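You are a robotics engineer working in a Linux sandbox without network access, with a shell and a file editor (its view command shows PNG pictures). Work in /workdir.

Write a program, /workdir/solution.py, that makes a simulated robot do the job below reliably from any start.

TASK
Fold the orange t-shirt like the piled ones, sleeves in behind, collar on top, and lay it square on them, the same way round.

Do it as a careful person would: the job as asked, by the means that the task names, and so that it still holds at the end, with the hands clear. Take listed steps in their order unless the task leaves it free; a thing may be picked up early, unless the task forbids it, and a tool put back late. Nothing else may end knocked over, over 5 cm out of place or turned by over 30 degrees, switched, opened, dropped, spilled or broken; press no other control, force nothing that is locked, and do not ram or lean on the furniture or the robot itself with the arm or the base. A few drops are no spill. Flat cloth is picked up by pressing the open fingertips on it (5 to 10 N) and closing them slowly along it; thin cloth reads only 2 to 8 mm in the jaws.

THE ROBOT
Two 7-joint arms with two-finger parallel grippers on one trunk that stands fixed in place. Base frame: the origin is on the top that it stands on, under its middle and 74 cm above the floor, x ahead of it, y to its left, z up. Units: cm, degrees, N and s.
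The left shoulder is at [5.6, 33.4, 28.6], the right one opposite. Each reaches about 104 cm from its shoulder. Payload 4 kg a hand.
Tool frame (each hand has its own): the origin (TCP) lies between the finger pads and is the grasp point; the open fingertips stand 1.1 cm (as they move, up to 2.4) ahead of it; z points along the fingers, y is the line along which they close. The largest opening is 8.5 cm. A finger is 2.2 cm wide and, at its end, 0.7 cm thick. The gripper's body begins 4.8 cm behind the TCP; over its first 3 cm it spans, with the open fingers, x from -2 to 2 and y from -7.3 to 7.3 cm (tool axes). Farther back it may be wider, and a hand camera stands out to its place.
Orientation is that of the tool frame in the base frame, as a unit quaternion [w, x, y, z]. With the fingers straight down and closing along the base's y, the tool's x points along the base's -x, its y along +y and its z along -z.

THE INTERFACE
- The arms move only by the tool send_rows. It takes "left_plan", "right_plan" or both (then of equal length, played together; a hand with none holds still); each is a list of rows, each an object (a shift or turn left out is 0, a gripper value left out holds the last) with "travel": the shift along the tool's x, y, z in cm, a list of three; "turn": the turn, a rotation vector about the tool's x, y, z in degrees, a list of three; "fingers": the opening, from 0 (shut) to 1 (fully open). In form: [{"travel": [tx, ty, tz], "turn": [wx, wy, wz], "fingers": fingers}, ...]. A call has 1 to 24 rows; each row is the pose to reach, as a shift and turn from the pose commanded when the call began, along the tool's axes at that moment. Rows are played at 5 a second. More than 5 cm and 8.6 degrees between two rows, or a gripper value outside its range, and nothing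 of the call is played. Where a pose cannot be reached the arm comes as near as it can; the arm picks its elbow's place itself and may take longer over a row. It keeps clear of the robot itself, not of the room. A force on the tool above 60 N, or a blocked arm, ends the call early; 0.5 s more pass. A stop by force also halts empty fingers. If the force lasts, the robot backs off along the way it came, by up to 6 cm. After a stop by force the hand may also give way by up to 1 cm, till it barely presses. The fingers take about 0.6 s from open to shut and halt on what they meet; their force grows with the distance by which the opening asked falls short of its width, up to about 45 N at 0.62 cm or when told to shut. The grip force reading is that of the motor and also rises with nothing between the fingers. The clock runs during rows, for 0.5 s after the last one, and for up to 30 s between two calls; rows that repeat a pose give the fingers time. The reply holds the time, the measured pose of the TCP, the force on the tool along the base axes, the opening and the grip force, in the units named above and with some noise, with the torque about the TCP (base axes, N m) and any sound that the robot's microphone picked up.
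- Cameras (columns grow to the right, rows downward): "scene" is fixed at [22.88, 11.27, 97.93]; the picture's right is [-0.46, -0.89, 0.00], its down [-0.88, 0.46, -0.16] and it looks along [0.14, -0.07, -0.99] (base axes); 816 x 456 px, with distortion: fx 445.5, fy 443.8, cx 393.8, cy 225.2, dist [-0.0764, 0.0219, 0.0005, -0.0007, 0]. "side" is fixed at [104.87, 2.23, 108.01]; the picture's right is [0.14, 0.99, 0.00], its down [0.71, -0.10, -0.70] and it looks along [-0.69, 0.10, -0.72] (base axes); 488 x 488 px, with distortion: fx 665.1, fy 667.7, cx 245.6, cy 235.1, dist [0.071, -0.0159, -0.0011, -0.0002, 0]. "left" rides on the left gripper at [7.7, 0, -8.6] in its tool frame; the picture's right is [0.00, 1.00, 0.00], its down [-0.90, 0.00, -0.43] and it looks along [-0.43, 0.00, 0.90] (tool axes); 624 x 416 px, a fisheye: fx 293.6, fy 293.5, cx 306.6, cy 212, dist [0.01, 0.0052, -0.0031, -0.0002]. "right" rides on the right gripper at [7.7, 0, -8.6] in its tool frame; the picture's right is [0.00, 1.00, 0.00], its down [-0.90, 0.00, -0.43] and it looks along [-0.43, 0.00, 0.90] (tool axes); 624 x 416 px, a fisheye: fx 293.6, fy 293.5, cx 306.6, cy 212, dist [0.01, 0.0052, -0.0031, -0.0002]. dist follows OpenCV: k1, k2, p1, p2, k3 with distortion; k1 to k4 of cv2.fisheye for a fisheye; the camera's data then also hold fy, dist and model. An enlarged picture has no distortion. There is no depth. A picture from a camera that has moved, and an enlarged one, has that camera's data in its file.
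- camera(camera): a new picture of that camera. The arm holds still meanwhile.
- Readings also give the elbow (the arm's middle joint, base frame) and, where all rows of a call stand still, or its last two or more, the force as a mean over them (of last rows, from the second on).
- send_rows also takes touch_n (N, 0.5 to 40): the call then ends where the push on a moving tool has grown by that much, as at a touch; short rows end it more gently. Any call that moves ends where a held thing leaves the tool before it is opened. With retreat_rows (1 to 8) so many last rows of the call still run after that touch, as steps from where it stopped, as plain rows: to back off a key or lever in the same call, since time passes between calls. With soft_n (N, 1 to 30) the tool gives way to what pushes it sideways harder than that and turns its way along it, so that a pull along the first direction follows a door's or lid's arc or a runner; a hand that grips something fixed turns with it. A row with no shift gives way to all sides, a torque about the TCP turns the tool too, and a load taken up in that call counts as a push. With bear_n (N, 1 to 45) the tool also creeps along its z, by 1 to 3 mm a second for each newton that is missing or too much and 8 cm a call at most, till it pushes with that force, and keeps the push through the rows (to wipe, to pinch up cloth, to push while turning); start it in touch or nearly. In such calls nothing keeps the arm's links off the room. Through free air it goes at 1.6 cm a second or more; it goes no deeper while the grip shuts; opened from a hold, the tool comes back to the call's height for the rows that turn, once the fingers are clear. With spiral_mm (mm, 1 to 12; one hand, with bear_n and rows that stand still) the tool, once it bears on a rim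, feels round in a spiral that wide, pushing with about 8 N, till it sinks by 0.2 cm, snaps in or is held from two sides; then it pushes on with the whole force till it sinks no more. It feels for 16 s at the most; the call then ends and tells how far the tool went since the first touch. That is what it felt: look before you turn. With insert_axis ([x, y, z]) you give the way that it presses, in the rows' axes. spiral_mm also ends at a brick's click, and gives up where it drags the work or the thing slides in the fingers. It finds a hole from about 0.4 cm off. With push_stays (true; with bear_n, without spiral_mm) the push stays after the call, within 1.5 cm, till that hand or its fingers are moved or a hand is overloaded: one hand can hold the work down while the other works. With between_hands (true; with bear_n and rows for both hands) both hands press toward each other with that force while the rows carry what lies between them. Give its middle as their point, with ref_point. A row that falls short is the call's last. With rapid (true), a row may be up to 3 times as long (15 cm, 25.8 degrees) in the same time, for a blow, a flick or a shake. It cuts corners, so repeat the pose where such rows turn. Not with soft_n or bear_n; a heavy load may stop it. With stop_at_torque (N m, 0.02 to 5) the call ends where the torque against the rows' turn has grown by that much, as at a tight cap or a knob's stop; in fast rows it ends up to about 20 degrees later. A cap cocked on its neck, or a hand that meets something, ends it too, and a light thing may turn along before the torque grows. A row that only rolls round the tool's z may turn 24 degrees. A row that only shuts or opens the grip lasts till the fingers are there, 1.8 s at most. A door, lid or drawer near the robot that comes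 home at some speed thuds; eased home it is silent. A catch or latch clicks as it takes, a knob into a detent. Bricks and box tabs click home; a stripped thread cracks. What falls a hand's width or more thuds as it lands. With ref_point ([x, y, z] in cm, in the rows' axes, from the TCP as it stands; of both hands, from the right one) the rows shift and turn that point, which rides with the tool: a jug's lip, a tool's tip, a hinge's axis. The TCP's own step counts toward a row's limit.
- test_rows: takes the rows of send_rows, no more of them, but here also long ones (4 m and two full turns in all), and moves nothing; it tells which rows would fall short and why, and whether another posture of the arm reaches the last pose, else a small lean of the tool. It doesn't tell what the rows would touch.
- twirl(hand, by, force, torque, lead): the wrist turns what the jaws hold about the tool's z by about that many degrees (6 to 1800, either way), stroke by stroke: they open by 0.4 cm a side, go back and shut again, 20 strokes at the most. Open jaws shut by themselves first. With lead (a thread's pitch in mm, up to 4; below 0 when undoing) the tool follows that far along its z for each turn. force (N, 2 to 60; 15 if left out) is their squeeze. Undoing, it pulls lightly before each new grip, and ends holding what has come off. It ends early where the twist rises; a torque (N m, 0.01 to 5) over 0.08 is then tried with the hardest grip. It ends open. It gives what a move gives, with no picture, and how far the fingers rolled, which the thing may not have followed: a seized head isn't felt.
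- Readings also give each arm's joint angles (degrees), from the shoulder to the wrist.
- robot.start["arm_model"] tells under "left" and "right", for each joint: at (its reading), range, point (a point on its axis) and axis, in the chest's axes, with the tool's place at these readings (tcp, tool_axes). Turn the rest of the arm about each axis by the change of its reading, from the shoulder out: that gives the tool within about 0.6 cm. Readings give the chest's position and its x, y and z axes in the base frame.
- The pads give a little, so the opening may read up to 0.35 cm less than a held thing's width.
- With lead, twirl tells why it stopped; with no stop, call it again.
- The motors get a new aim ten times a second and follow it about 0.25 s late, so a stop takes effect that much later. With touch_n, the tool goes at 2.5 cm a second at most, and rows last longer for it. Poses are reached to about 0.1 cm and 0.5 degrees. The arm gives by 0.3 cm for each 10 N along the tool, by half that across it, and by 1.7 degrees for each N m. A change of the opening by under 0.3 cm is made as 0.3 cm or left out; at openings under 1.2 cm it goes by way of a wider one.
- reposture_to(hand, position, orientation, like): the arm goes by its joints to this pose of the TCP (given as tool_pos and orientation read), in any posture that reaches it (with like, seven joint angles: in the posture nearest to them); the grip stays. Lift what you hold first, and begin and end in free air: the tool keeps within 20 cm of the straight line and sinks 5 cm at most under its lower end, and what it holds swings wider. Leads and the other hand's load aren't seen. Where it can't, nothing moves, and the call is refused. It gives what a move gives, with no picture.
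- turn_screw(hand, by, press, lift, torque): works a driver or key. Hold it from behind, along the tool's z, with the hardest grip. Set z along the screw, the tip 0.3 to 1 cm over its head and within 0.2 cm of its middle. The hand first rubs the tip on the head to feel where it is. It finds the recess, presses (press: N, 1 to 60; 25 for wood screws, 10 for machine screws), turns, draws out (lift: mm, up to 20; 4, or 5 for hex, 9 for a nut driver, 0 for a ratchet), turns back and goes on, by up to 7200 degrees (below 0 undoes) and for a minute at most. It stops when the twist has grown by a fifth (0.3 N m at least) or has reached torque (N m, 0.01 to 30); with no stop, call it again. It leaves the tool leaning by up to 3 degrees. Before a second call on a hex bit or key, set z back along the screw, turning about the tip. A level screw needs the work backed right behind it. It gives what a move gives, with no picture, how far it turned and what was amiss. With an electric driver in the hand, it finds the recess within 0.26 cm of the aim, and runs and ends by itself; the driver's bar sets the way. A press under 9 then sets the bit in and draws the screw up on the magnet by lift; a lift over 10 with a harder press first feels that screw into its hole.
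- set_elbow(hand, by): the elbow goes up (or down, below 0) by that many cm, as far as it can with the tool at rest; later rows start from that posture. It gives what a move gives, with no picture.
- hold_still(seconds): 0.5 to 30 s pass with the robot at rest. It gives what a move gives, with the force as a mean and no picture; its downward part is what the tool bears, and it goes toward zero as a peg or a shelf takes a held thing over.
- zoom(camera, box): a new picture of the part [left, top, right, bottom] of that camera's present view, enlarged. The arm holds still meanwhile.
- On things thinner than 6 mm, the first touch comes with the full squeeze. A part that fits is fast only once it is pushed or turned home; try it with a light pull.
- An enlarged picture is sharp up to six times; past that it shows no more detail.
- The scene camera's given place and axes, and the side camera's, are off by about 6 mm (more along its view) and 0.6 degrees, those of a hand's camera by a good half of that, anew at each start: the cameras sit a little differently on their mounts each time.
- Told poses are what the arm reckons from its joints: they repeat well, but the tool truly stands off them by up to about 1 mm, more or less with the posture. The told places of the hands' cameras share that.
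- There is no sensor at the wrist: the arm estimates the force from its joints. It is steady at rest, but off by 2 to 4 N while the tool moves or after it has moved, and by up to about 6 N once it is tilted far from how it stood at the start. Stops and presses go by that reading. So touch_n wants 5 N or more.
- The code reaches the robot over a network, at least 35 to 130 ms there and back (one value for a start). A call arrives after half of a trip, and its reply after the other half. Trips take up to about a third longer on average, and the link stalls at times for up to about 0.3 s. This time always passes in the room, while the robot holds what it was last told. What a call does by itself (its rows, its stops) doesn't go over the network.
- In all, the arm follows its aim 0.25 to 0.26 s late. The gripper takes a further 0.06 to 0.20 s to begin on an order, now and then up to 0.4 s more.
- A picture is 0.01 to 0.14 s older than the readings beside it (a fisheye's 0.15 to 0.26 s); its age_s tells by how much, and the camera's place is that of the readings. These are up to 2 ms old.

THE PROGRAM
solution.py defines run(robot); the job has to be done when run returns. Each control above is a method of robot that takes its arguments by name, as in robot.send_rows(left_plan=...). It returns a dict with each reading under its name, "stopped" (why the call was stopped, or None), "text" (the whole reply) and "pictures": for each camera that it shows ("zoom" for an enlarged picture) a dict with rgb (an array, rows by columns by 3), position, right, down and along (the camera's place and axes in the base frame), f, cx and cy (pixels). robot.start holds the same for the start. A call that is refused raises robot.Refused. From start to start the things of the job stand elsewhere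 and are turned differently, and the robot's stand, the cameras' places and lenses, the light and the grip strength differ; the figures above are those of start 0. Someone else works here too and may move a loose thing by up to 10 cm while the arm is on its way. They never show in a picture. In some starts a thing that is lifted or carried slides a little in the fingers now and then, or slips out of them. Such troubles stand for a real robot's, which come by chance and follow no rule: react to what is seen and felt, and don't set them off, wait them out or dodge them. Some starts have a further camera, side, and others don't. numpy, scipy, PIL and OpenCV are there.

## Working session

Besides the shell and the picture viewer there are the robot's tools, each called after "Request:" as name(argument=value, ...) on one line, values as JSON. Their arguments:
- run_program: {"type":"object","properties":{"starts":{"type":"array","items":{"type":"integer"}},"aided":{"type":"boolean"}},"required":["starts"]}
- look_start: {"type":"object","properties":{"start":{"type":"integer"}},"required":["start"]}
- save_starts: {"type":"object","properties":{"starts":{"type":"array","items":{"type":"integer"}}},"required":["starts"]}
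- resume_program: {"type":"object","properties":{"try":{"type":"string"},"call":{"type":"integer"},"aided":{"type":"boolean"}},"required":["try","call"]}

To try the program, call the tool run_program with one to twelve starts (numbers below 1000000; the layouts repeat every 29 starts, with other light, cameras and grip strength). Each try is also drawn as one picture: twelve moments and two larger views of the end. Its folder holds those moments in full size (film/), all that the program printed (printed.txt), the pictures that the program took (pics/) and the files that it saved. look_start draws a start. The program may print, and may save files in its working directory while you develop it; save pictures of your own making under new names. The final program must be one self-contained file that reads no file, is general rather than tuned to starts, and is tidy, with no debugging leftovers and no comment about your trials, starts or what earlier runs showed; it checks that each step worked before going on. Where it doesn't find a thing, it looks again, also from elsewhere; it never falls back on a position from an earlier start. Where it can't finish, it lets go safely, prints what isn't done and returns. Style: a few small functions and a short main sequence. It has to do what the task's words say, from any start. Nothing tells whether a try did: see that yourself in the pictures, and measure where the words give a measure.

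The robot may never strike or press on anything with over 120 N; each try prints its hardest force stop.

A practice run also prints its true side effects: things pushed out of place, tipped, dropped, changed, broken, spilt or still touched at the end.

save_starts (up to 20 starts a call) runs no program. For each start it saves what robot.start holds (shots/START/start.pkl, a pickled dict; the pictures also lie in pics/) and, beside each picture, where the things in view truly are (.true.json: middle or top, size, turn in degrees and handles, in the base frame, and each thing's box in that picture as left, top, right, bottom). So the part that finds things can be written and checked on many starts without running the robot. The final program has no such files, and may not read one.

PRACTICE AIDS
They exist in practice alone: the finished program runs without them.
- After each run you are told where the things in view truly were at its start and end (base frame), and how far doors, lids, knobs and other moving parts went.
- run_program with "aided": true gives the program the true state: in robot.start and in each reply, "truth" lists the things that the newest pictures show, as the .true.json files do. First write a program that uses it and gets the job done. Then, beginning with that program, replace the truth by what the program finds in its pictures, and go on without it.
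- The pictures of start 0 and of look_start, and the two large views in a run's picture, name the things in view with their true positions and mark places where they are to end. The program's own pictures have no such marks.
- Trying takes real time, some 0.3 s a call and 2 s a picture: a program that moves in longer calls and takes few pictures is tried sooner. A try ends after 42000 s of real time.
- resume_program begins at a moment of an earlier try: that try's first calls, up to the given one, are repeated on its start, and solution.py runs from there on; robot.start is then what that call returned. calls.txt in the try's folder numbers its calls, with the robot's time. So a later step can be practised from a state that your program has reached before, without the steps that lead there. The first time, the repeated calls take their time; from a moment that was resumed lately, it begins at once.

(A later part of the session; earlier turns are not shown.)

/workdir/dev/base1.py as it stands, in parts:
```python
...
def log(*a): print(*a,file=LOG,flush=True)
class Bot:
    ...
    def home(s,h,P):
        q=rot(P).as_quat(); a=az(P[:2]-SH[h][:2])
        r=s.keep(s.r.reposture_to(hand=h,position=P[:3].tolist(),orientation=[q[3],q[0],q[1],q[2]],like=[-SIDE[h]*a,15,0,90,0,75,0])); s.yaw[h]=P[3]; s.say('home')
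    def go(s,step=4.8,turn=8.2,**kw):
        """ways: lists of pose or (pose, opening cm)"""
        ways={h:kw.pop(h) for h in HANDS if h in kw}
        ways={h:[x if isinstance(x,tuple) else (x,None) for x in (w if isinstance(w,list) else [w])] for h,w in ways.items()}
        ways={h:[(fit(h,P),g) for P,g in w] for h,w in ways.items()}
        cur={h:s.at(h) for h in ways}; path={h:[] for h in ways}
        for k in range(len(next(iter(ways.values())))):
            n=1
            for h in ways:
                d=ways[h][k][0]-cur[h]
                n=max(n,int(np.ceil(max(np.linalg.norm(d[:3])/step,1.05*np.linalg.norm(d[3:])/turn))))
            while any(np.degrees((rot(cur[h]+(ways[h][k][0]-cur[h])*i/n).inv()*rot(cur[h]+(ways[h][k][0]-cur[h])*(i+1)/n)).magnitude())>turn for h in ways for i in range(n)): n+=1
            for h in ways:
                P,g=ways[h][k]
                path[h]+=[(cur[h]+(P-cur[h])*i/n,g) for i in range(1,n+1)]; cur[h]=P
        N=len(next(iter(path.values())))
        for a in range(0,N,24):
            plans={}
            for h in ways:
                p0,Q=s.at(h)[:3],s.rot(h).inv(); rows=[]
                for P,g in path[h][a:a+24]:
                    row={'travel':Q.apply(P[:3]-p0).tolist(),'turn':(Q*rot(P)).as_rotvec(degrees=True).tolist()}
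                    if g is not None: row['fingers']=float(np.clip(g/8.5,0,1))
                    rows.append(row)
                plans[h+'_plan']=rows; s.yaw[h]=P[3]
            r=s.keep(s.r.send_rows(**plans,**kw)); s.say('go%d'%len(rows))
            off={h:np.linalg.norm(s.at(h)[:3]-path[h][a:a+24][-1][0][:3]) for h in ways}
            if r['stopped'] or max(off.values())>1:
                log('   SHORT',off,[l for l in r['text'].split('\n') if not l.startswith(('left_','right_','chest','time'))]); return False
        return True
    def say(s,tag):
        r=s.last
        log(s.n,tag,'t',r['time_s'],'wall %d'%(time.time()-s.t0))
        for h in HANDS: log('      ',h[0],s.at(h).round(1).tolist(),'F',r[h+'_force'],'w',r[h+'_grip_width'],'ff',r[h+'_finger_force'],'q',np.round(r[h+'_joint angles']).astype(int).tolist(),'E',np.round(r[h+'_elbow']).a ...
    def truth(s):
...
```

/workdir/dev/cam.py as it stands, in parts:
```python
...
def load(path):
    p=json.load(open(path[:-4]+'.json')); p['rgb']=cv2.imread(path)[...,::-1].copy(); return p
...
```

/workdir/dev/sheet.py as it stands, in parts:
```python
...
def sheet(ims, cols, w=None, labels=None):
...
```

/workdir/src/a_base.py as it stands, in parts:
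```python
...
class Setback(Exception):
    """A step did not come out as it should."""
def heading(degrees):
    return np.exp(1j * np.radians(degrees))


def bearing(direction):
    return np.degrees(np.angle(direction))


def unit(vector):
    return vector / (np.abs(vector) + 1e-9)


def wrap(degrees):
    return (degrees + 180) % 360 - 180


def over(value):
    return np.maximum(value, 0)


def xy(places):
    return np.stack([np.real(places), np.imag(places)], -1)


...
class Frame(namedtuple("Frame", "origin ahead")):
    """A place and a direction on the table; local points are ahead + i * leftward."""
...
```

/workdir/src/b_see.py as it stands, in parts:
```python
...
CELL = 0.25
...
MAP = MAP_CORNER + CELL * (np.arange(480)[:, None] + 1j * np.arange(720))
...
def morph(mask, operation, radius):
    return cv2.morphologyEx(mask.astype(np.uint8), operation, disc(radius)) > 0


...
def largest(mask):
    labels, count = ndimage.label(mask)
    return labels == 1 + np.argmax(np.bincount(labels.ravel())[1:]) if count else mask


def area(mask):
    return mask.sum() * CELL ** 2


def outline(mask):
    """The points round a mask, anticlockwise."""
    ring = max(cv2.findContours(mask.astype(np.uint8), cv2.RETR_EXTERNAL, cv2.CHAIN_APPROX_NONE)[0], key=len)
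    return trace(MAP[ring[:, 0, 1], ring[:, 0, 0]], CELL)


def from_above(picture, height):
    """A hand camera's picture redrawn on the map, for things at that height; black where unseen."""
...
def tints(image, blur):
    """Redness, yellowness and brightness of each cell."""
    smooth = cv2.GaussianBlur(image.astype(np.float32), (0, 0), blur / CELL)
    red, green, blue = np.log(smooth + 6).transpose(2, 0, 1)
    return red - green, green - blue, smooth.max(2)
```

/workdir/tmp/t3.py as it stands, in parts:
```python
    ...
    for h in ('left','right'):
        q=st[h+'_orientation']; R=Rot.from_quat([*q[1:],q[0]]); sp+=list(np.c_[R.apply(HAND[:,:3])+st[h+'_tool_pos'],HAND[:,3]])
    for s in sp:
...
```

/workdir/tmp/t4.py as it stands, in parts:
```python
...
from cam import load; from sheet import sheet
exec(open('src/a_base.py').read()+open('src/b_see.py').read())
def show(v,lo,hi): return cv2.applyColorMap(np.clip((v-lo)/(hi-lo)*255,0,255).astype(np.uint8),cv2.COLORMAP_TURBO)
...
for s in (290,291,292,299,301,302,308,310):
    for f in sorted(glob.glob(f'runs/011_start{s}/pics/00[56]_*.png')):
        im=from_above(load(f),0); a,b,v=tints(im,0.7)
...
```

View /workdir/tmp/a.png

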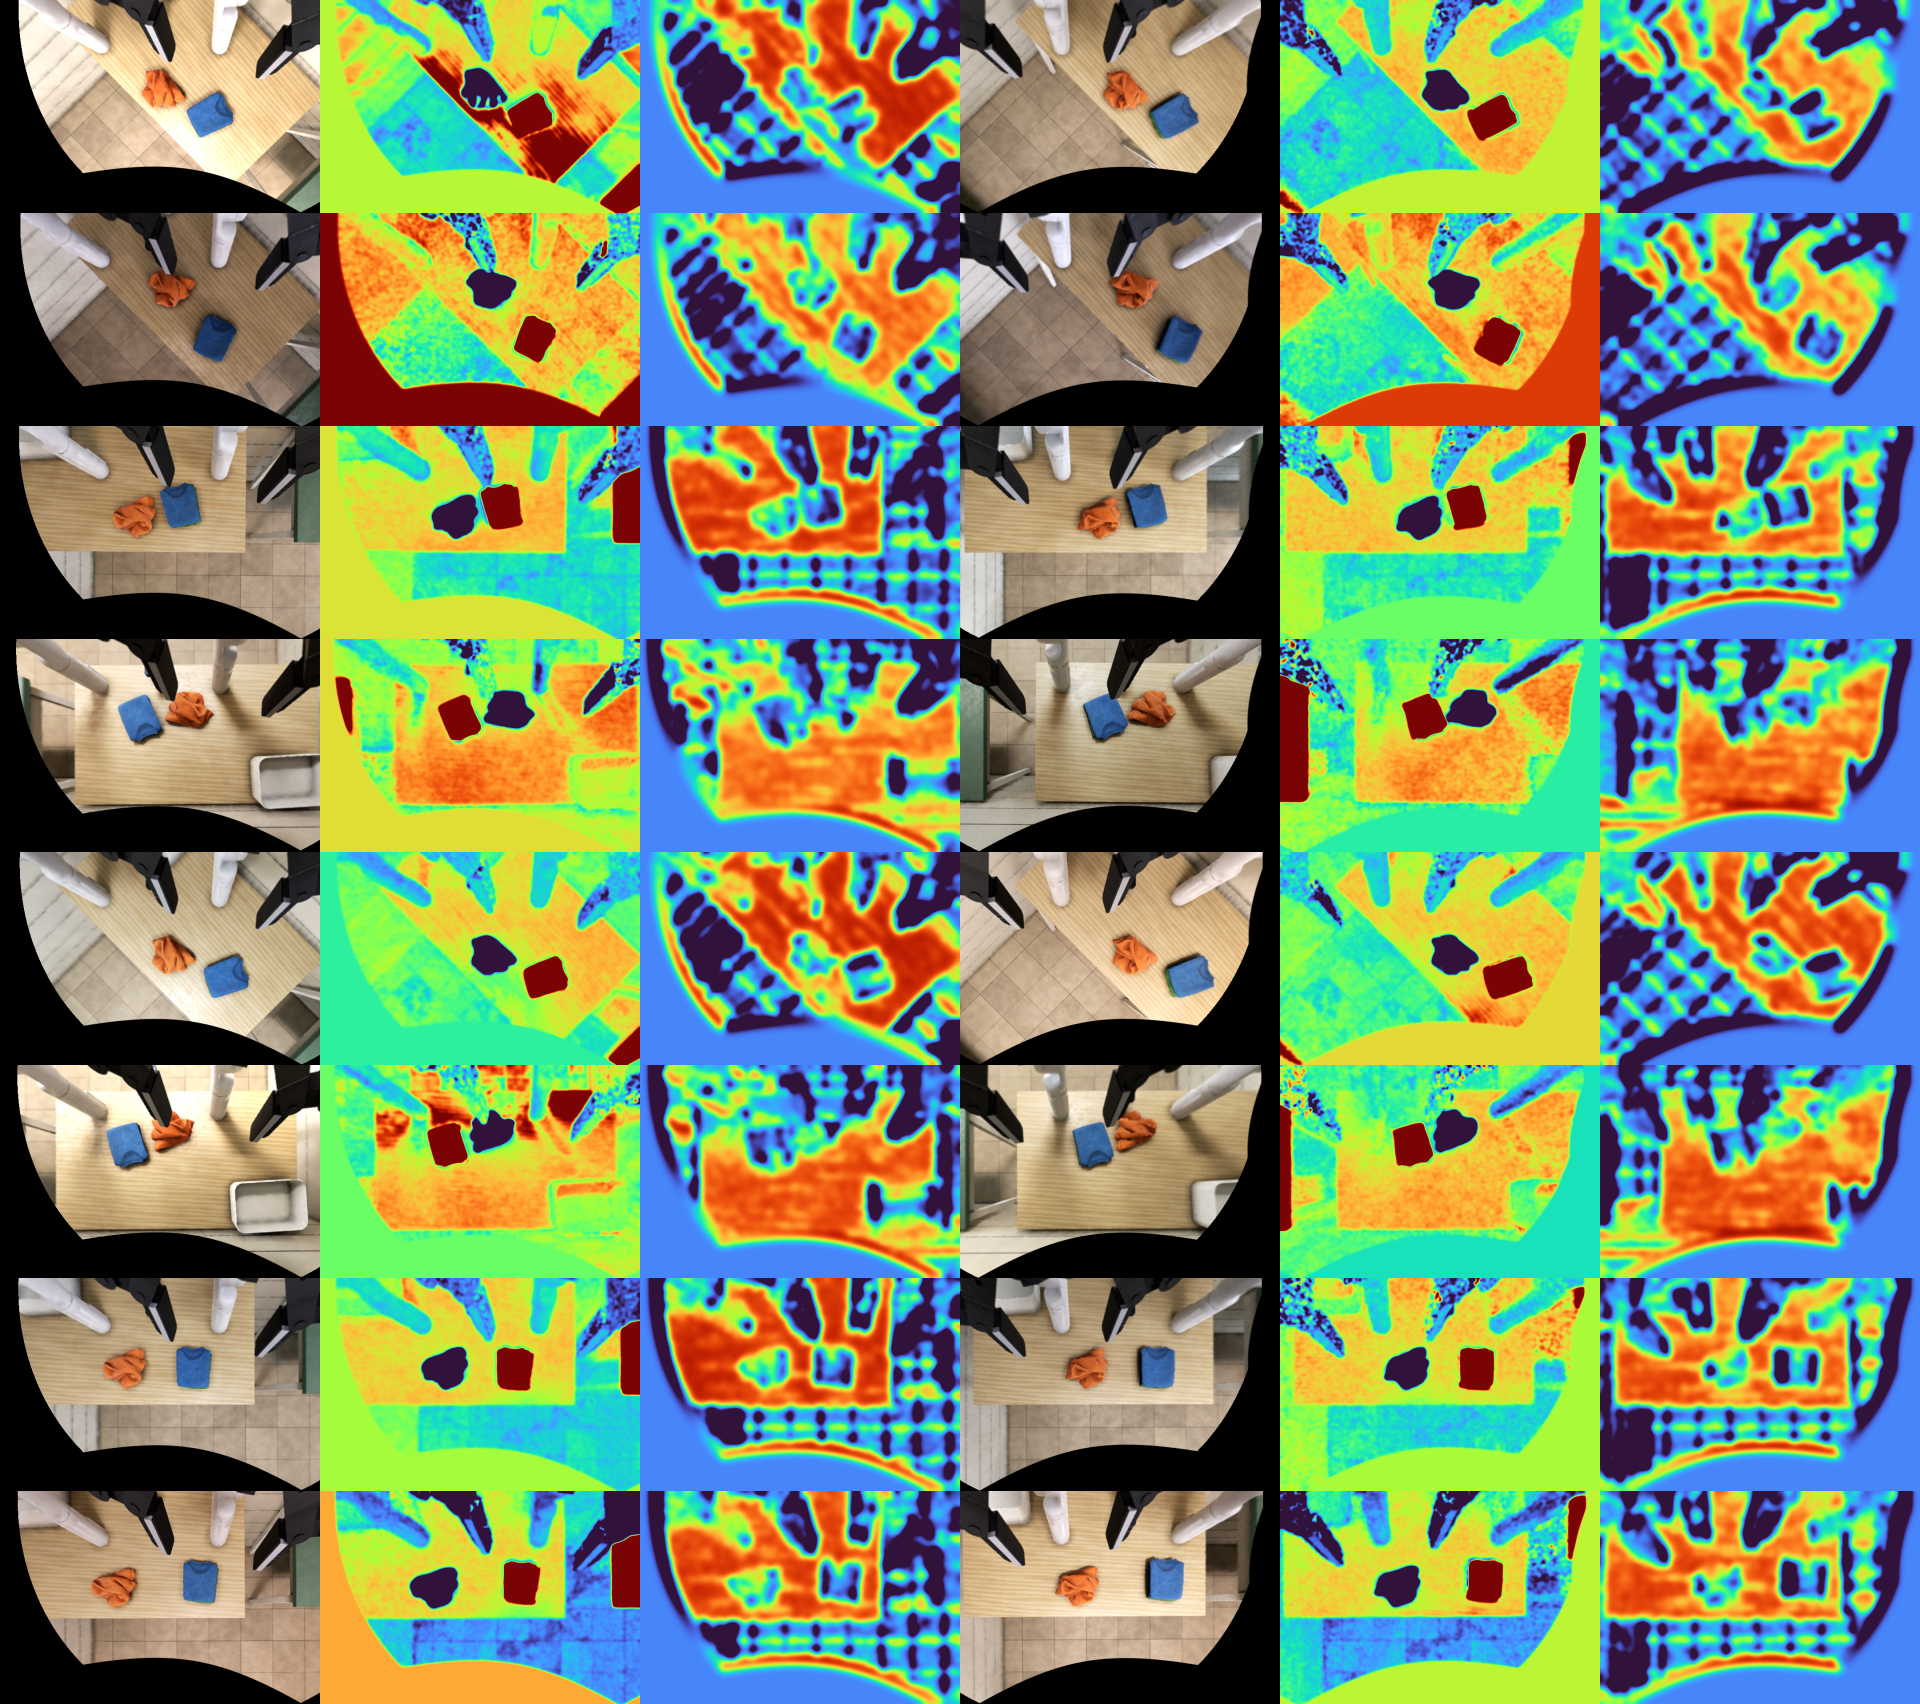

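```bash
cd /workdir; cat >> src/b_see.py <<'E'


View = namedtuple("View", "shirt printed blue seen")


def read_view(picture, height=0.4):
    """Masks of the orange shirt, its yellow print, the blue pile and all that the picture shows."""
    image = from_above(picture, height)
    redness, yellowness, brightness = tints(image, 0.2)
    seen = morph(brightness > 28, cv2.MORPH_OPEN, 0.5)
    bare_red, bare_yellow = np.median(redness[seen]), np.median(yellowness[seen])
    orange = seen & (redness > bare_red + 0.26)
    if area(orange) > 50:
        orange &= redness > (bare_red + np.percentile(redness[orange], 30)) / 2 - 0.03
    printed = morph(seen & ~orange & (yellowness > bare_yellow + 0.45), cv2.MORPH_OPEN, 0.5)
    printed &= morph(orange, cv2.MORPH_DILATE, 3)
    shirt = morph(morph(orange | printed, cv2.MORPH_CLOSE, 0.5), cv2.MORPH_OPEN, 0.5)
    shirt = ndimage.binary_fill_holes(largest(shirt))
    blue = largest(morph(seen & (redness + yellowness < -0.35), cv2.MORPH_OPEN, 1))
    return View(shirt, printed & shirt, ndimage.binary_fill_holes(blue), seen)


def grain_of(image):
    """The run of the stripes at each cell, as a doubled angle; long where they are all parallel."""
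    shade = np.log(image[..., 1].astype(np.float32) + 6)
    slope_x, slope_y = np.gradient(cv2.GaussianBlur(shade, (0, 0), 1) - cv2.GaussianBlur(shade, (0, 0), 4))
    return ndimage.gaussian_filter(unit((slope_x + 1j * slope_y) ** 2), 1.5 / CELL)


def woodiness(picture):
    """How much each cell looks like the top before the robot (-2 to 2, 0 if unknown), and its grain."""
    image, view = from_above(picture, 0), read_view(picture)
    redness, yellowness, brightness = tints(image, 0.7)
    cloth = morph(view.shirt | view.blue, cv2.MORPH_DILATE, 4)
    known = morph(view.seen & (brightness > 55), cv2.MORPH_ERODE, 1.5) & ~cloth
    sample = known & (np.abs(MAP - 20) < 25)
    hue, grain = yellowness - 1.7 * redness, grain_of(image)
    run = unit(grain[sample].sum())
    score = np.clip((hue - np.percentile(hue[sample], 60)) / 0.03 + 1.2, -1, 1)
    score += np.clip(((grain / run).real - 0.45) / 0.25, -1, 1)
    return np.where(cloth, 1, score * known), run


def find_table(pictures):
    """The bare table top: the rectangle that holds the most wood, less what stands on it."""
    scores, runs = zip(*map(woodiness, pictures))
    wood, places = (np.sum(scores, 0) * (MAP.real > 10))[::2, ::2].ravel(), MAP[::2, ::2].ravel()
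    best = -np.inf
    for across in np.sqrt(unit(sum(runs))) * heading(np.arange(-3, 3.1)):
        ways = across * 1j ** np.arange(4)
        reach = (places / ways[:, None]).real
        least = (FOOTINGS / ways[:, None]).real.max(1) + 4
        edges = least + 20
        for side in [*range(4)] * 2:
            within = np.delete(reach < edges[:, None], side, 0).all(0) & (reach[side] > least[side])
            gain = np.cumsum(np.bincount((2 * (reach[side, within] - least[side])).astype(int), wood[within], 1))
            edges[side] = least[side] + (1 + np.argmax(gain)) / 2
        total = wood[(reach < edges[:, None]).all(0)].sum()
        if total > best:
            best, top = total, ((MAP / ways[:, None, None]).real < edges[:, None, None]).all(0)
    foreign = ndimage.gaussian_filter(np.max(scores, 0), 2 / CELL) < 0.2
    foreign = morph(foreign & top & (MAP.real > 20), cv2.MORPH_OPEN, 4)
    return top, morph(foreign, cv2.MORPH_DILATE, 4)


Pile = namedtuple("Pile", "frame length width")
PILE_TOP = 4.2


def find_pile(picture):
    """The top shirt of the pile, its frame pointing to the collar; None if it is not in full view."""
    view = read_view(picture, PILE_TOP - 0.6)
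    if area(view.blue) < 200 or (morph(view.blue, cv2.MORPH_DILATE, 1.5) & view.shirt).sum() > 150:
        return None
    middle, size, angle = cv2.minAreaRect(xy(outline(view.blue)).astype(np.float32))
    width, length = sorted(size)
    frame = Frame(complex(*middle), heading(angle + 90 * (size[1] > size[0])))
    local = frame.local(MAP[view.blue])
    central = local.real[np.abs(local.imag) < 2]
    if central.max() + central.min() > 0:
        frame = Frame(frame.origin, -frame.ahead)
    return Pile(frame, length, width) if area(view.blue) > 0.85 * length * width else None
E
cat > tmp/t5.py <<'E'
import sys,glob,json,time; sys.path.insert(0,'dev')
from cam import load; from sheet import sheet
exec(open('src/a_base.py').read()+open('src/b_see.py').read())
FOOTINGS=np.array([0,6+33j,6-33j])
ims=[]
for s in (290, 291, 292, 294, 297, 299, 301, 302, 307, 308, 310, 312):
    P=[load(f) for f in sorted(glob.glob(f'runs/011_start{s}/pics/00[56]_*.png'))]
    t=time.time(); top,foreign=find_table(P); t=time.time()-t
    T=[x for x in json.load(open(f'shots/{s%29}/pics/000_scene.true.json'))['things'] if 'blue' in x['name']][0]
    out=[]
    for p in P:
        pl=find_pile(p)
        out.append(None if pl is None else (np.round(pl.frame.origin-complex(*T['centre'][:2]),1),round(wrap(bearing(pl.frame.ahead)-90-T['yaw']),1),round(pl.length,1),round(pl.width,1)))
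    print(s,round(t,1),str(out).replace('np.float64','').replace('np.complex128',''))
    im=from_above(P[s%2],0.4)[...,::-1].copy(); v=read_view(P[s%2])
    for m,c in ((top,(0,255,0)),(foreign,(0,0,255)),(v.shirt,(255,255,255)),(v.blue,(0,255,255))):
        cv2.drawContours(im,cv2.findContours(m.astype(np.uint8),cv2.RETR_LIST,cv2.CHAIN_APPROX_NONE)[0],-1,c,1)
    ims.append(im)
cv2.imwrite('tmp/a.png',sheet(ims,4,480))
E
python3 tmp/t5.py
```

```text
290 0.3 [((0.2-0.3j), (0.1), 21.5, 17.9), ((1-1.1j), (0.6), 21.4, 17.8)]
291 0.3 [((0.2-0.1j), (1.1), 21.5, 17.8), ((1.2-0.1j), (2.9), 21.7, 17.7)]
292 0.3 [((0.4-0j), (-2.6), 21.7, 18.3), ((0.6+0.6j), (2.1), 21.6, 17.9)]
294 0.3 [((0.7+1j), (-0.8), 21.2, 18.2), ((0.9+0.1j), (1.4), 21.7, 18.0)]
297 0.3 [((-0.1-0j), (-0.6), 21.6, 18.0), ((0.5-0.6j), (1.5), 21.5, 17.6)]
299 0.3 [((0.9+0.3j), (2.3), 21.8, 17.6), ((-0.5+0.5j), (-0.2), 21.7, 18.7)]
301 0.3 [((0.1-0.3j), (0.7), 21.5, 17.8), ((-1.1j), (0.4), 21.6, 17.6)]
302 0.3 [((0.7-0.4j), (1.7), 21.4, 17.7), ((0.4-0.4j), (1.0), 21.3, 18.1)]
307 0.3 [((0.3+0.1j), (0.2), 21.6, 17.8), ((0.5-1.1j), (1.2), 21.7, 17.6)]
308 0.3 [((0.9+0.3j), (0.4), 21.4, 18.0), ((0.7-0.6j), (2.0), 21.2, 17.8)]
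310 0.3 [((1-0.3j), (-0.5), 21.4, 17.9), ((-0-0.1j), (1.3), 21.4, 17.8)]
312 0.3 [((1.1+0.7j), (-1.9), 21.6, 18.1), ((0.2+0.4j), (1.5), 21.6, 17.7)]
```

View /workdir/tmp/a.png

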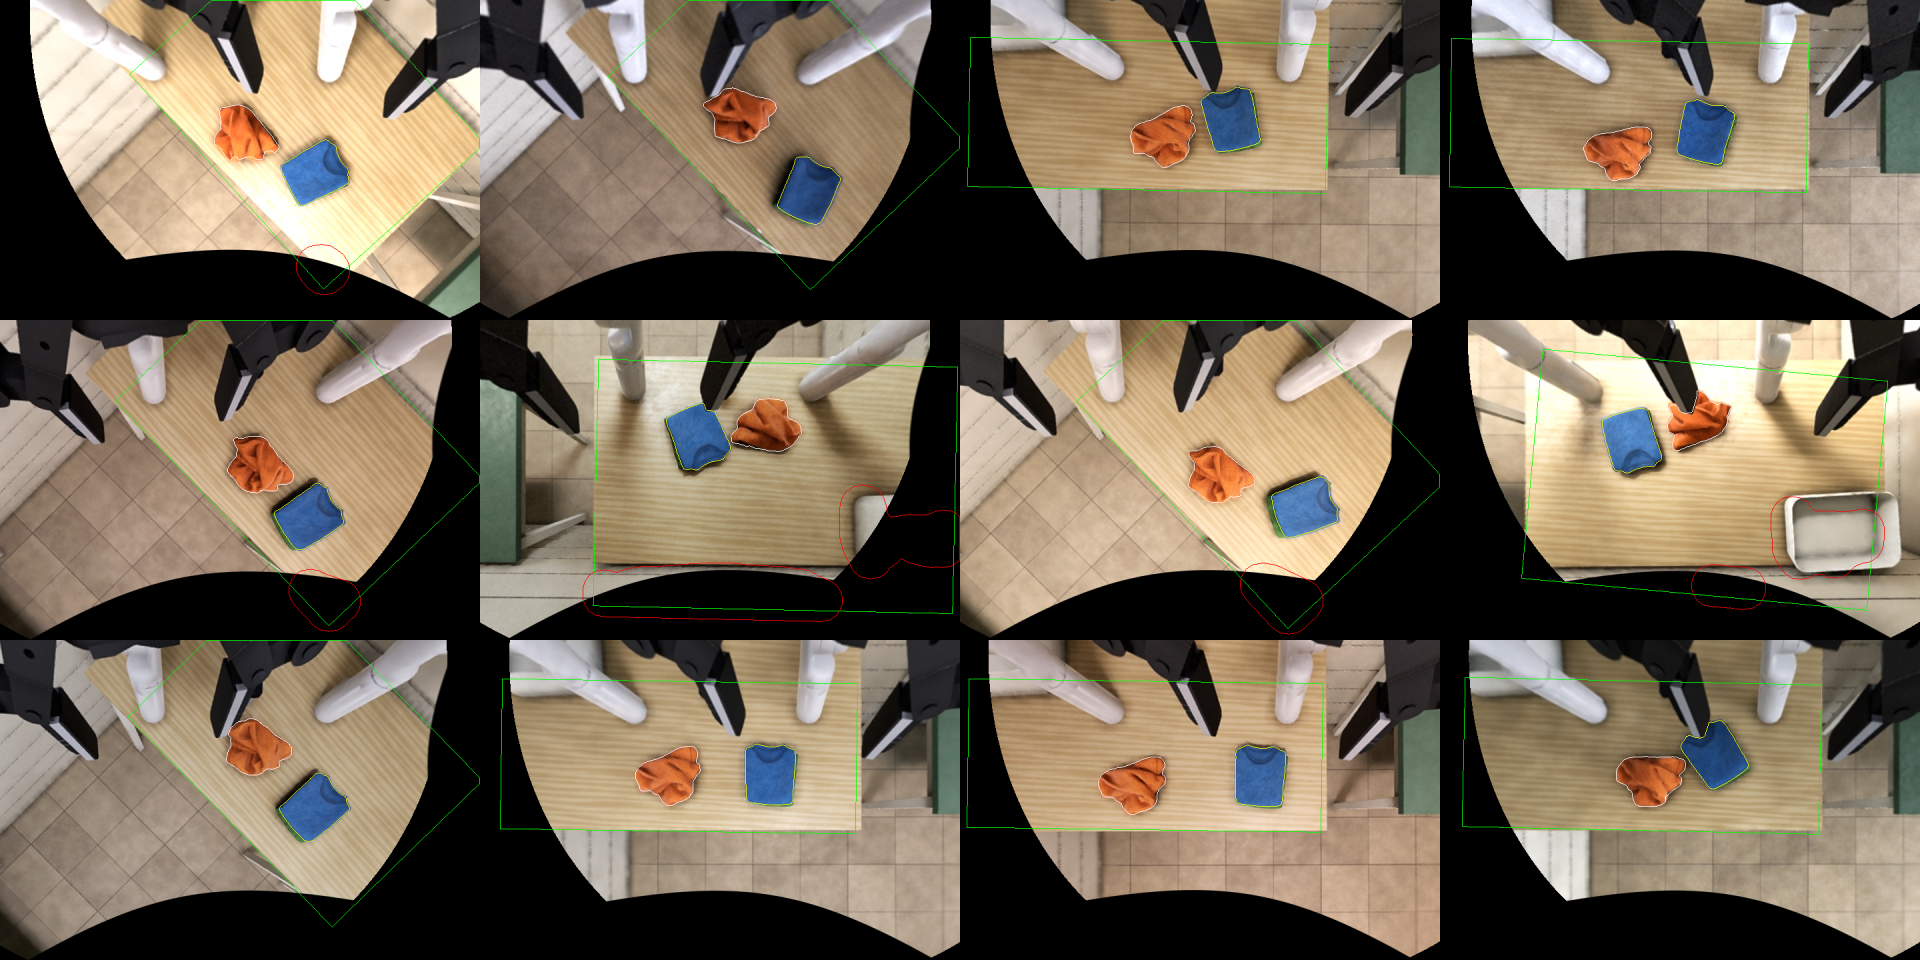

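```bash
cd /workdir; python3 - <<'E'
import re
s=open('src/b_see.py').read()
s=s.replace("known = morph(view.seen & (brightness > 55), cv2.MORPH_ERODE, 1.5) & ~cloth","known = morph(view.seen & (brightness > 55), cv2.MORPH_ERODE, 2.5) & ~cloth")
s=s.replace("(np.sum(scores, 0) * (MAP.real > 10))","((np.sum(scores, 0) - 0.3) * (MAP.real > 10))")
s=s.replace("heading(np.arange(-3, 3.1))","heading(np.arange(-6, 6.1))")
s=s.replace("PILE_TOP - 0.6","PILE_TOP - 1.2").replace("redness + yellowness < -0.35), cv2.MORPH_OPEN, 1)","redness + yellowness < bare_red + bare_yellow - 0.65), cv2.MORPH_OPEN, 0.5)")
open('src/b_see.py','w').write(s)
E
python3 tmp/t5.py
cat > src/c_arm.py <<'E'


# ---------------------------------------------------------------- arms

HANDS = ("left", "right")
OTHER = {"left": "right", "right": "left"}
BASE = {"left": 6 + 33j, "right": 6 - 33j}
FOOTINGS = np.array([0, *BASE.values()])
SHOULDER_HEIGHT, UPPER_ARM, FOREARM = 28.6, 42.1, 31.4
TIP, WRIST = 2.4, 33.4  # from the shut fingertips back to the TCP, and to the wrist
HAND_BALLS = np.array([[0, 0, -2, 2], [0, 2.6, -7, 2.8], [0, -2.6, -7, 2.8], [0, 0, -12.5, 4.3], [0, 0, -19, 4.6],
                       [0, 0, -26, 4.6], [0, 0, -WRIST, 5.2], [7.7, 0, -12, 2.7], [5.5, 2.5, -18.5, 3],
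                       [5.5, -2.5, -18.5, 3]])
FIXED_BALLS = np.array([[0, 0, 3, 6], [2, 0, 10, 5], [-13, 0, 70, 12]] + [[-z / 4, 0, z, 3] for z in range(18, 60, 7)]
                       + [[base.real, base.imag, z, 5] for base in BASE.values() for z in (4, 12, 20, 28)])
LEANS = np.r_[0, (np.array([[10], [22], [35], [50]]) * heading(np.arange(0, 360, 30))).ravel()]


def make_pose(place, height, yaw, lean=0):
    return np.stack(np.broadcast_arrays(np.real(place), np.imag(place), height, yaw, np.real(lean), np.imag(lean)), -1)


def place_of(pose):
    return pose[..., 0] + 1j * pose[..., 1]


def raised(pose, by):
    return pose + make_pose(0, by, 0)


def turned(poses):
    """The tool's rotations at these poses."""
    _, _, _, yaw, lean_x, lean_y = np.reshape(poses, (-1, 6)).T
    upright = Rotation.from_euler("xz", np.c_[np.full_like(yaw, 180), yaw], degrees=True)
    return Rotation.from_rotvec(np.c_[lean_y, -lean_x, 0 * yaw], degrees=True) * upright


def dot(a, b):
    return (a * b).sum(-1, keepdims=True)


def normed(vectors):
    return vectors / np.sqrt(dot(vectors, vectors) + 1e-9)


def gaps(balls, others):
    """The least gap between each set of balls and each other set."""
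    a, b = balls.reshape(-1, 4), others.reshape(-1, 4)
    squares = dot(a[:, :3], a[:, :3]) + dot(b[:, :3], b[:, :3]).T - 2 * a[:, :3] @ b[:, :3].T
    gap = np.sqrt(over(squares)) - a[:, 3:] - b[:, 3]
    return gap.reshape(*balls.shape[:2], *others.shape[:2]).min((1, 3))


def posture(hand, poses):
    """How awkward these poses are for the arm with its elbow up, and balls that cover the arm."""
    poses = np.reshape(poses, (-1, 6))
    axes = turned(poses).as_matrix()
    centres = poses[:, None, :3] + HAND_BALLS[:, :3] @ axes.transpose(0, 2, 1)
    shoulder, wrist = np.r_[xy(BASE[hand]), SHOULDER_HEIGHT], centres[:, 6]
    span, line = np.linalg.norm(wrist - shoulder, axis=1, keepdims=True), normed(wrist - shoulder)
    along = (UPPER_ARM ** 2 - FOREARM ** 2 + span ** 2) / (2 * span)
    elbow = shoulder + along * line + np.sqrt(over(UPPER_ARM ** 2 - along ** 2)) * normed([0, 0, 1] - line * line[:, 2:])
    forearm, fingers = normed(wrist - elbow), axes[..., 2]
    hinge, outward = normed(np.cross(fingers, forearm)), place_of(wrist) - BASE[hand]
    bend = np.degrees(np.arccos(np.clip(dot(forearm, fingers)[:, 0], -1, 1)))
    roll = np.degrees(np.arccos(np.clip(dot(hinge, axes[..., 1])[:, 0], -1, 1)))
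    roll = np.maximum(roll, np.abs(poses[:, 3] - bearing(outward)))
    links = np.stack([start + share * (elbow - start) for start in (wrist, shoulder + 0 * wrist)
                      for share in (0.25, 0.5, 0.75)] + [elbow], 1)
    balls = np.concatenate([np.dstack([centres, 0 * centres[..., 0] + HAND_BALLS[:, 3]]),
                            np.dstack([links, 0 * links[..., 0] + 5.2])], 1)
    room = np.minimum(gaps(balls[:, :13], FIXED_BALLS[None])[:, 0], (balls[:, 1:, 2] - balls[:, 1:, 3]).min(1))
    excess = [29.5 - span[:, 0], span[:, 0] - 68, (bend - 102) / 3, (25 - bend) / 4, (roll - 130) / 9,
              (20 - np.abs(outward)) / 3, 1.5 * (2.5 - room)]
    return (over(np.array(excess)) ** 2).sum(0), balls


class Course:
    """A hand's way with the leans it could take at each pose; a first, pressing pose leans only edgewise."""

    def __init__(self, hand, way, pressing=False, surcharge=0):
        self.leans = np.tile(LEANS, (len(way), 1))
        if pressing:
            self.leans[0] = heading(way[0, 3]) * np.linspace(-42, 42, len(LEANS))
        self.hand, self.poses = hand, way[:, None] + make_pose(0, 0, 0, self.leans)
        strain, balls = posture(hand, self.poses)
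        weight = np.where(way[:, 2:3] < 8, 1 / 600, 1 / 2400)
        self.costs = strain.reshape(self.leans.shape) + weight * np.abs(self.leans) ** 2 + surcharge / len(way)
        self.balls = balls.reshape(*self.leans.shape, -1, 4)
        self.least = self.costs.min(1).sum()


def fit_pair(first, second, limit=np.inf):
    """The leans with which two courses stay in reach and clear of each other: the cost and the ways."""
    total, chosen = 0, []
    for k in range(len(first.poses)):
        costs = [course.costs[k].copy() for course in (first, second)]
        for cost, course, last in zip(costs, (first, second), chosen[-1] if chosen else ()):
            cost += np.abs(course.leans[k] - course.leans[k - 1, last]) ** 2 / 900
        for spread in (0, 6):
            a, b = (np.flatnonzero(cost <= cost.min() + spread) for cost in costs)
            clash = over(5 - gaps(first.balls[k, a], second.balls[k, b])) ** 2
            if not clash.any():
                break
        both = costs[0][a, None] + costs[1][b] + clash
        i, j = np.unravel_index(both.argmin(), both.shape)
        total += both[i, j]
        chosen.append((a[i], b[j]))
        if total > limit:
            return np.inf, None
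    steps = np.arange(len(chosen))
    return total, {course.hand: course.poses[steps, pick] for course, pick in zip((first, second), zip(*chosen))}


def best_pair(pairs):
    best = np.inf, None
    for first, second in sorted(pairs, key=lambda pair: pair[0].least + pair[1].least):
        if first.least + second.least < best[0]:
            best = min(best, fit_pair(first, second, best[0]), key=lambda result: result[0])
    return best


def pinch_courses(hand, way, twists):
    """The courses of a hand for a way that begins with a pinch: either way round, and a little twisted."""
    for flip, twist in itertools.product((0, 180), twists):
        course = way + make_pose(0, 0, flip + twist)
        off = course[:, 3] - bearing(place_of(course) - BASE[hand])
        course[:, 3] -= 360 * round((off.min() + off.max()) / 720)
        yield Course(hand, course, True, (twist / 22) ** 2)


def rest_pose(hand):
    outward = heading(10 * np.sign(BASE[hand].imag))
    return make_pose(BASE[hand] + 27 * outward, 44, bearing(outward))


def plan_pinches(ways, twists=(0, -20, 20, -40, 40), hands=None):
    """Share one or two ways out between the hands: the cost, and each hand's poses."""
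    pairs = []
    for order in [hands] if hands else (HANDS, HANDS[::-1]):
        courses = [list(pinch_courses(hand, way, twists)) for hand, way in zip(order, ways)]
        courses.append([Course(order[1], np.tile(rest_pose(order[1]), (len(ways[0]), 1)))])
        pairs += itertools.product(*courses[:2])
    return best_pair(pairs)


def reach_cost(hand, places, height=0):
    """A quick guess at how awkward it is to work at these places."""
    distance = np.abs(places - BASE[hand])
    return (over(30 - height / 4 - distance) / 7) ** 2 + (over(distance - 66 + height / 4) / 9) ** 2


def pair_cost(left, right, height=0):
    """A quick guess at how awkward it is to have the hands at these places together."""
    apart = []
    for sign, hand, own, other in ((-1, "left", left, right), (1, "right", right, left)):
        seen = (other - BASE[hand]) / unit(own - BASE[hand])
        apart.append(np.where(seen.real < np.abs(own - BASE[hand]), sign * seen.imag, np.abs(own - other)))
    crossing = (over(15 - np.minimum(*apart)) / 5) ** 2
    return reach_cost("left", left, height) + reach_cost("right", right, height) + crossing


class Rig:
    """The robot, moved by poses of the fingertips."""

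    def __init__(self, robot):
        self.robot, self.state = robot, dict(robot.start)
        self.yaw = dict.fromkeys(HANDS, 0)

    def call(self, control, **arguments):
        reply = getattr(self.robot, control)(**arguments)
        self.state.update(reply)
        return reply

    def picture(self, hand):
        return self.call("camera", camera=hand)["pictures"][hand]

    def tool(self, hand):
        return np.array(self.state[hand + "_tool_pos"]), Rotation.from_quat(np.roll(self.state[hand + "_orientation"], -1))

    def pose(self, hand):
        position, rotation = self.tool(hand)
        fingers = rotation.apply([0, 0, 1])
        lean = unit(place_of(fingers)) * np.degrees(np.arccos(np.clip(-fingers[2], -1, 1)))
        yaw = -bearing(place_of((turned(make_pose(0, 0, 0, lean))[0].inv() * rotation).apply([1, 0, 0])))
        tip = position + TIP * fingers
        return make_pose(place_of(tip), tip[2], self.yaw[hand] + wrap(yaw - self.yaw[hand]), lean)

    def holds(self, hand):
        return 0.12 < self.state[hand + "_grip_width"] < 2.4

    def settle(self, hand, pose):
        """Go to a pose by the joints, with the elbow up and the wrist in the middle of its range."""
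        rotation = turned(pose)[0]
        self.call("reposture_to", hand=hand, position=(pose[:3] - rotation.apply([0, 0, TIP])).tolist(),
                  orientation=np.roll(rotation.as_quat(), 1).tolist(), like=[-pose[3], 15, 0, 90, 0, 75, 0])
        self.yaw[hand] = pose[3]

    def rows(self, hand, poses, openings):
        position, rotation = self.tool(hand)
        goals = turned(poses)
        travels = rotation.inv().apply(poses[:, :3] - goals.apply([0, 0, TIP]) - position)
        turns = (rotation.inv() * goals).as_rotvec(degrees=True)
        return [{"travel": travel.tolist(), "turn": turn.tolist(), **({} if np.isnan(cm) else {"fingers": cm / 8.5})}
                for travel, turn, cm in zip(travels, turns, openings)]

    def move(self, ways, openings=np.nan, step=4.4, **options):
        """Lead the hands through their poses together, with these openings (cm); tell if they got there."""
        ways = {hand: np.vstack([self.pose(hand), way]) for hand, way in ways.items()}
        legs = np.abs(np.diff(list(ways.values()), axis=1))
        swing = np.linalg.norm(legs[..., 4:], axis=2) + legs[..., 3]
        counts = np.ceil(np.maximum(np.linalg.norm(legs[..., :3], axis=2) / step, swing / 8.2).max(0) + 1e-6).astype(int)
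        times = np.concatenate([k + np.arange(1, count + 1) / count for k, count in enumerate(counts)])
        openings = np.repeat(np.broadcast_to(openings, counts.shape), counts).astype(float)
        for part in np.array_split(np.arange(len(times)), np.ceil(len(times) / 24)):
            poses = {hand: np.array([np.interp(times[part], np.arange(len(way)), column) for column in way.T]).T
                     for hand, way in ways.items()}
            plans = {hand + "_plan": self.rows(hand, poses[hand], openings[part]) for hand in ways}
            stopped = self.call("send_rows", **plans, **options)["stopped"]
            self.yaw.update({hand: poses[hand][:, 3].mean() for hand in ways})
            self.yaw.update({hand: self.pose(hand)[3] for hand in ways})
            if stopped or any(np.linalg.norm(self.pose(hand)[:3] - poses[hand][-1, :3]) > 1.5 for hand in ways):
                return False
        return True

    def travel(self, goals, openings=np.nan):
        """Bring hands to new poses through free air, together or one after the other."""
        shares = np.linspace(0, 1, 7)[:, None]
        ways = {hand: self.pose(hand) + shares * (goals.get(hand, self.pose(hand)) - self.pose(hand)) for hand in HANDS}
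        for hand in goals:
            ways[hand][1:-1, 2] = np.maximum(ways[hand][1:-1, 2], 13)
        together, early, late = np.arange(1, 7), np.minimum(np.arange(1, 13), 6), over(np.arange(-5, 7))
        timings = [(together, together)] + [(early, late), (late, early)] * (len(goals) == 2)
        _, fitted = best_pair([[Course(hand, ways[hand][timing], surcharge=len(timing) / 6)
                                for hand, timing in zip(HANDS, pair)] for pair in timings])
        if not self.move({hand: np.vstack([fitted[hand][:-1], goals[hand]]) for hand in goals}, openings):
            raise Setback("a hand did not get to its place")
E
```

```text
290 0.4 [((0.1-0.1j), (-0.1), 21.8, 18.0), ((1-0.5j), (-0.0), 21.8, 18.0)]
291 0.4 [((0.2-0.1j), (-0.1), 21.7, 18.0), ((1.2+0.5j), (2.9), 22.0, 17.9)]
292 0.4 [((0.2-0.1j), (-2.3), 22.1, 18.5), ((0.4+1j), (2.3), 21.9, 18.1)]
294 0.4 [((0.6+1j), (-0.1), 21.4, 18.3), ((0.6+0.5j), (1.5), 22.0, 18.1)]
297 0.4 [((0.1+0.1j), (0.5), 21.8, 18.1), ((0.6-0.1j), (1.2), 21.9, 17.8)]
299 0.4 [((0.7-0j), (2.3), 22.2, 17.8), ((-0.6+0.5j), (1.1), 21.9, 18.9)]
301 0.4 [((0.2-0.1j), (1.0), 21.7, 17.9), ((0.1-0.4j), (-0.1), 22.0, 17.8)]
302 0.3 [((0.6-0.7j), (1.5), 21.8, 17.9), ((0.2-0.2j), (0.6), 21.7, 18.4)]
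307 0.4 [((0.2+0.1j), (0.1), 21.8, 18.0), ((0.5-0.6j), (1.2), 21.9, 17.7)]
308 0.4 [((0.7+0.4j), (2.0), 21.7, 17.7), ((0.6-0.1j), (2.0), 21.5, 17.8)]
310 0.3 [((0.6-0.1j), (3.0), 22.0, 18.0), ((-0.3+0.5j), (1.3), 21.9, 18.0)]
312 0.4 [((0.8+0.7j), (-1.2), 21.9, 18.2), ((0.8j), (1.6), 22.1, 18.1)]
```

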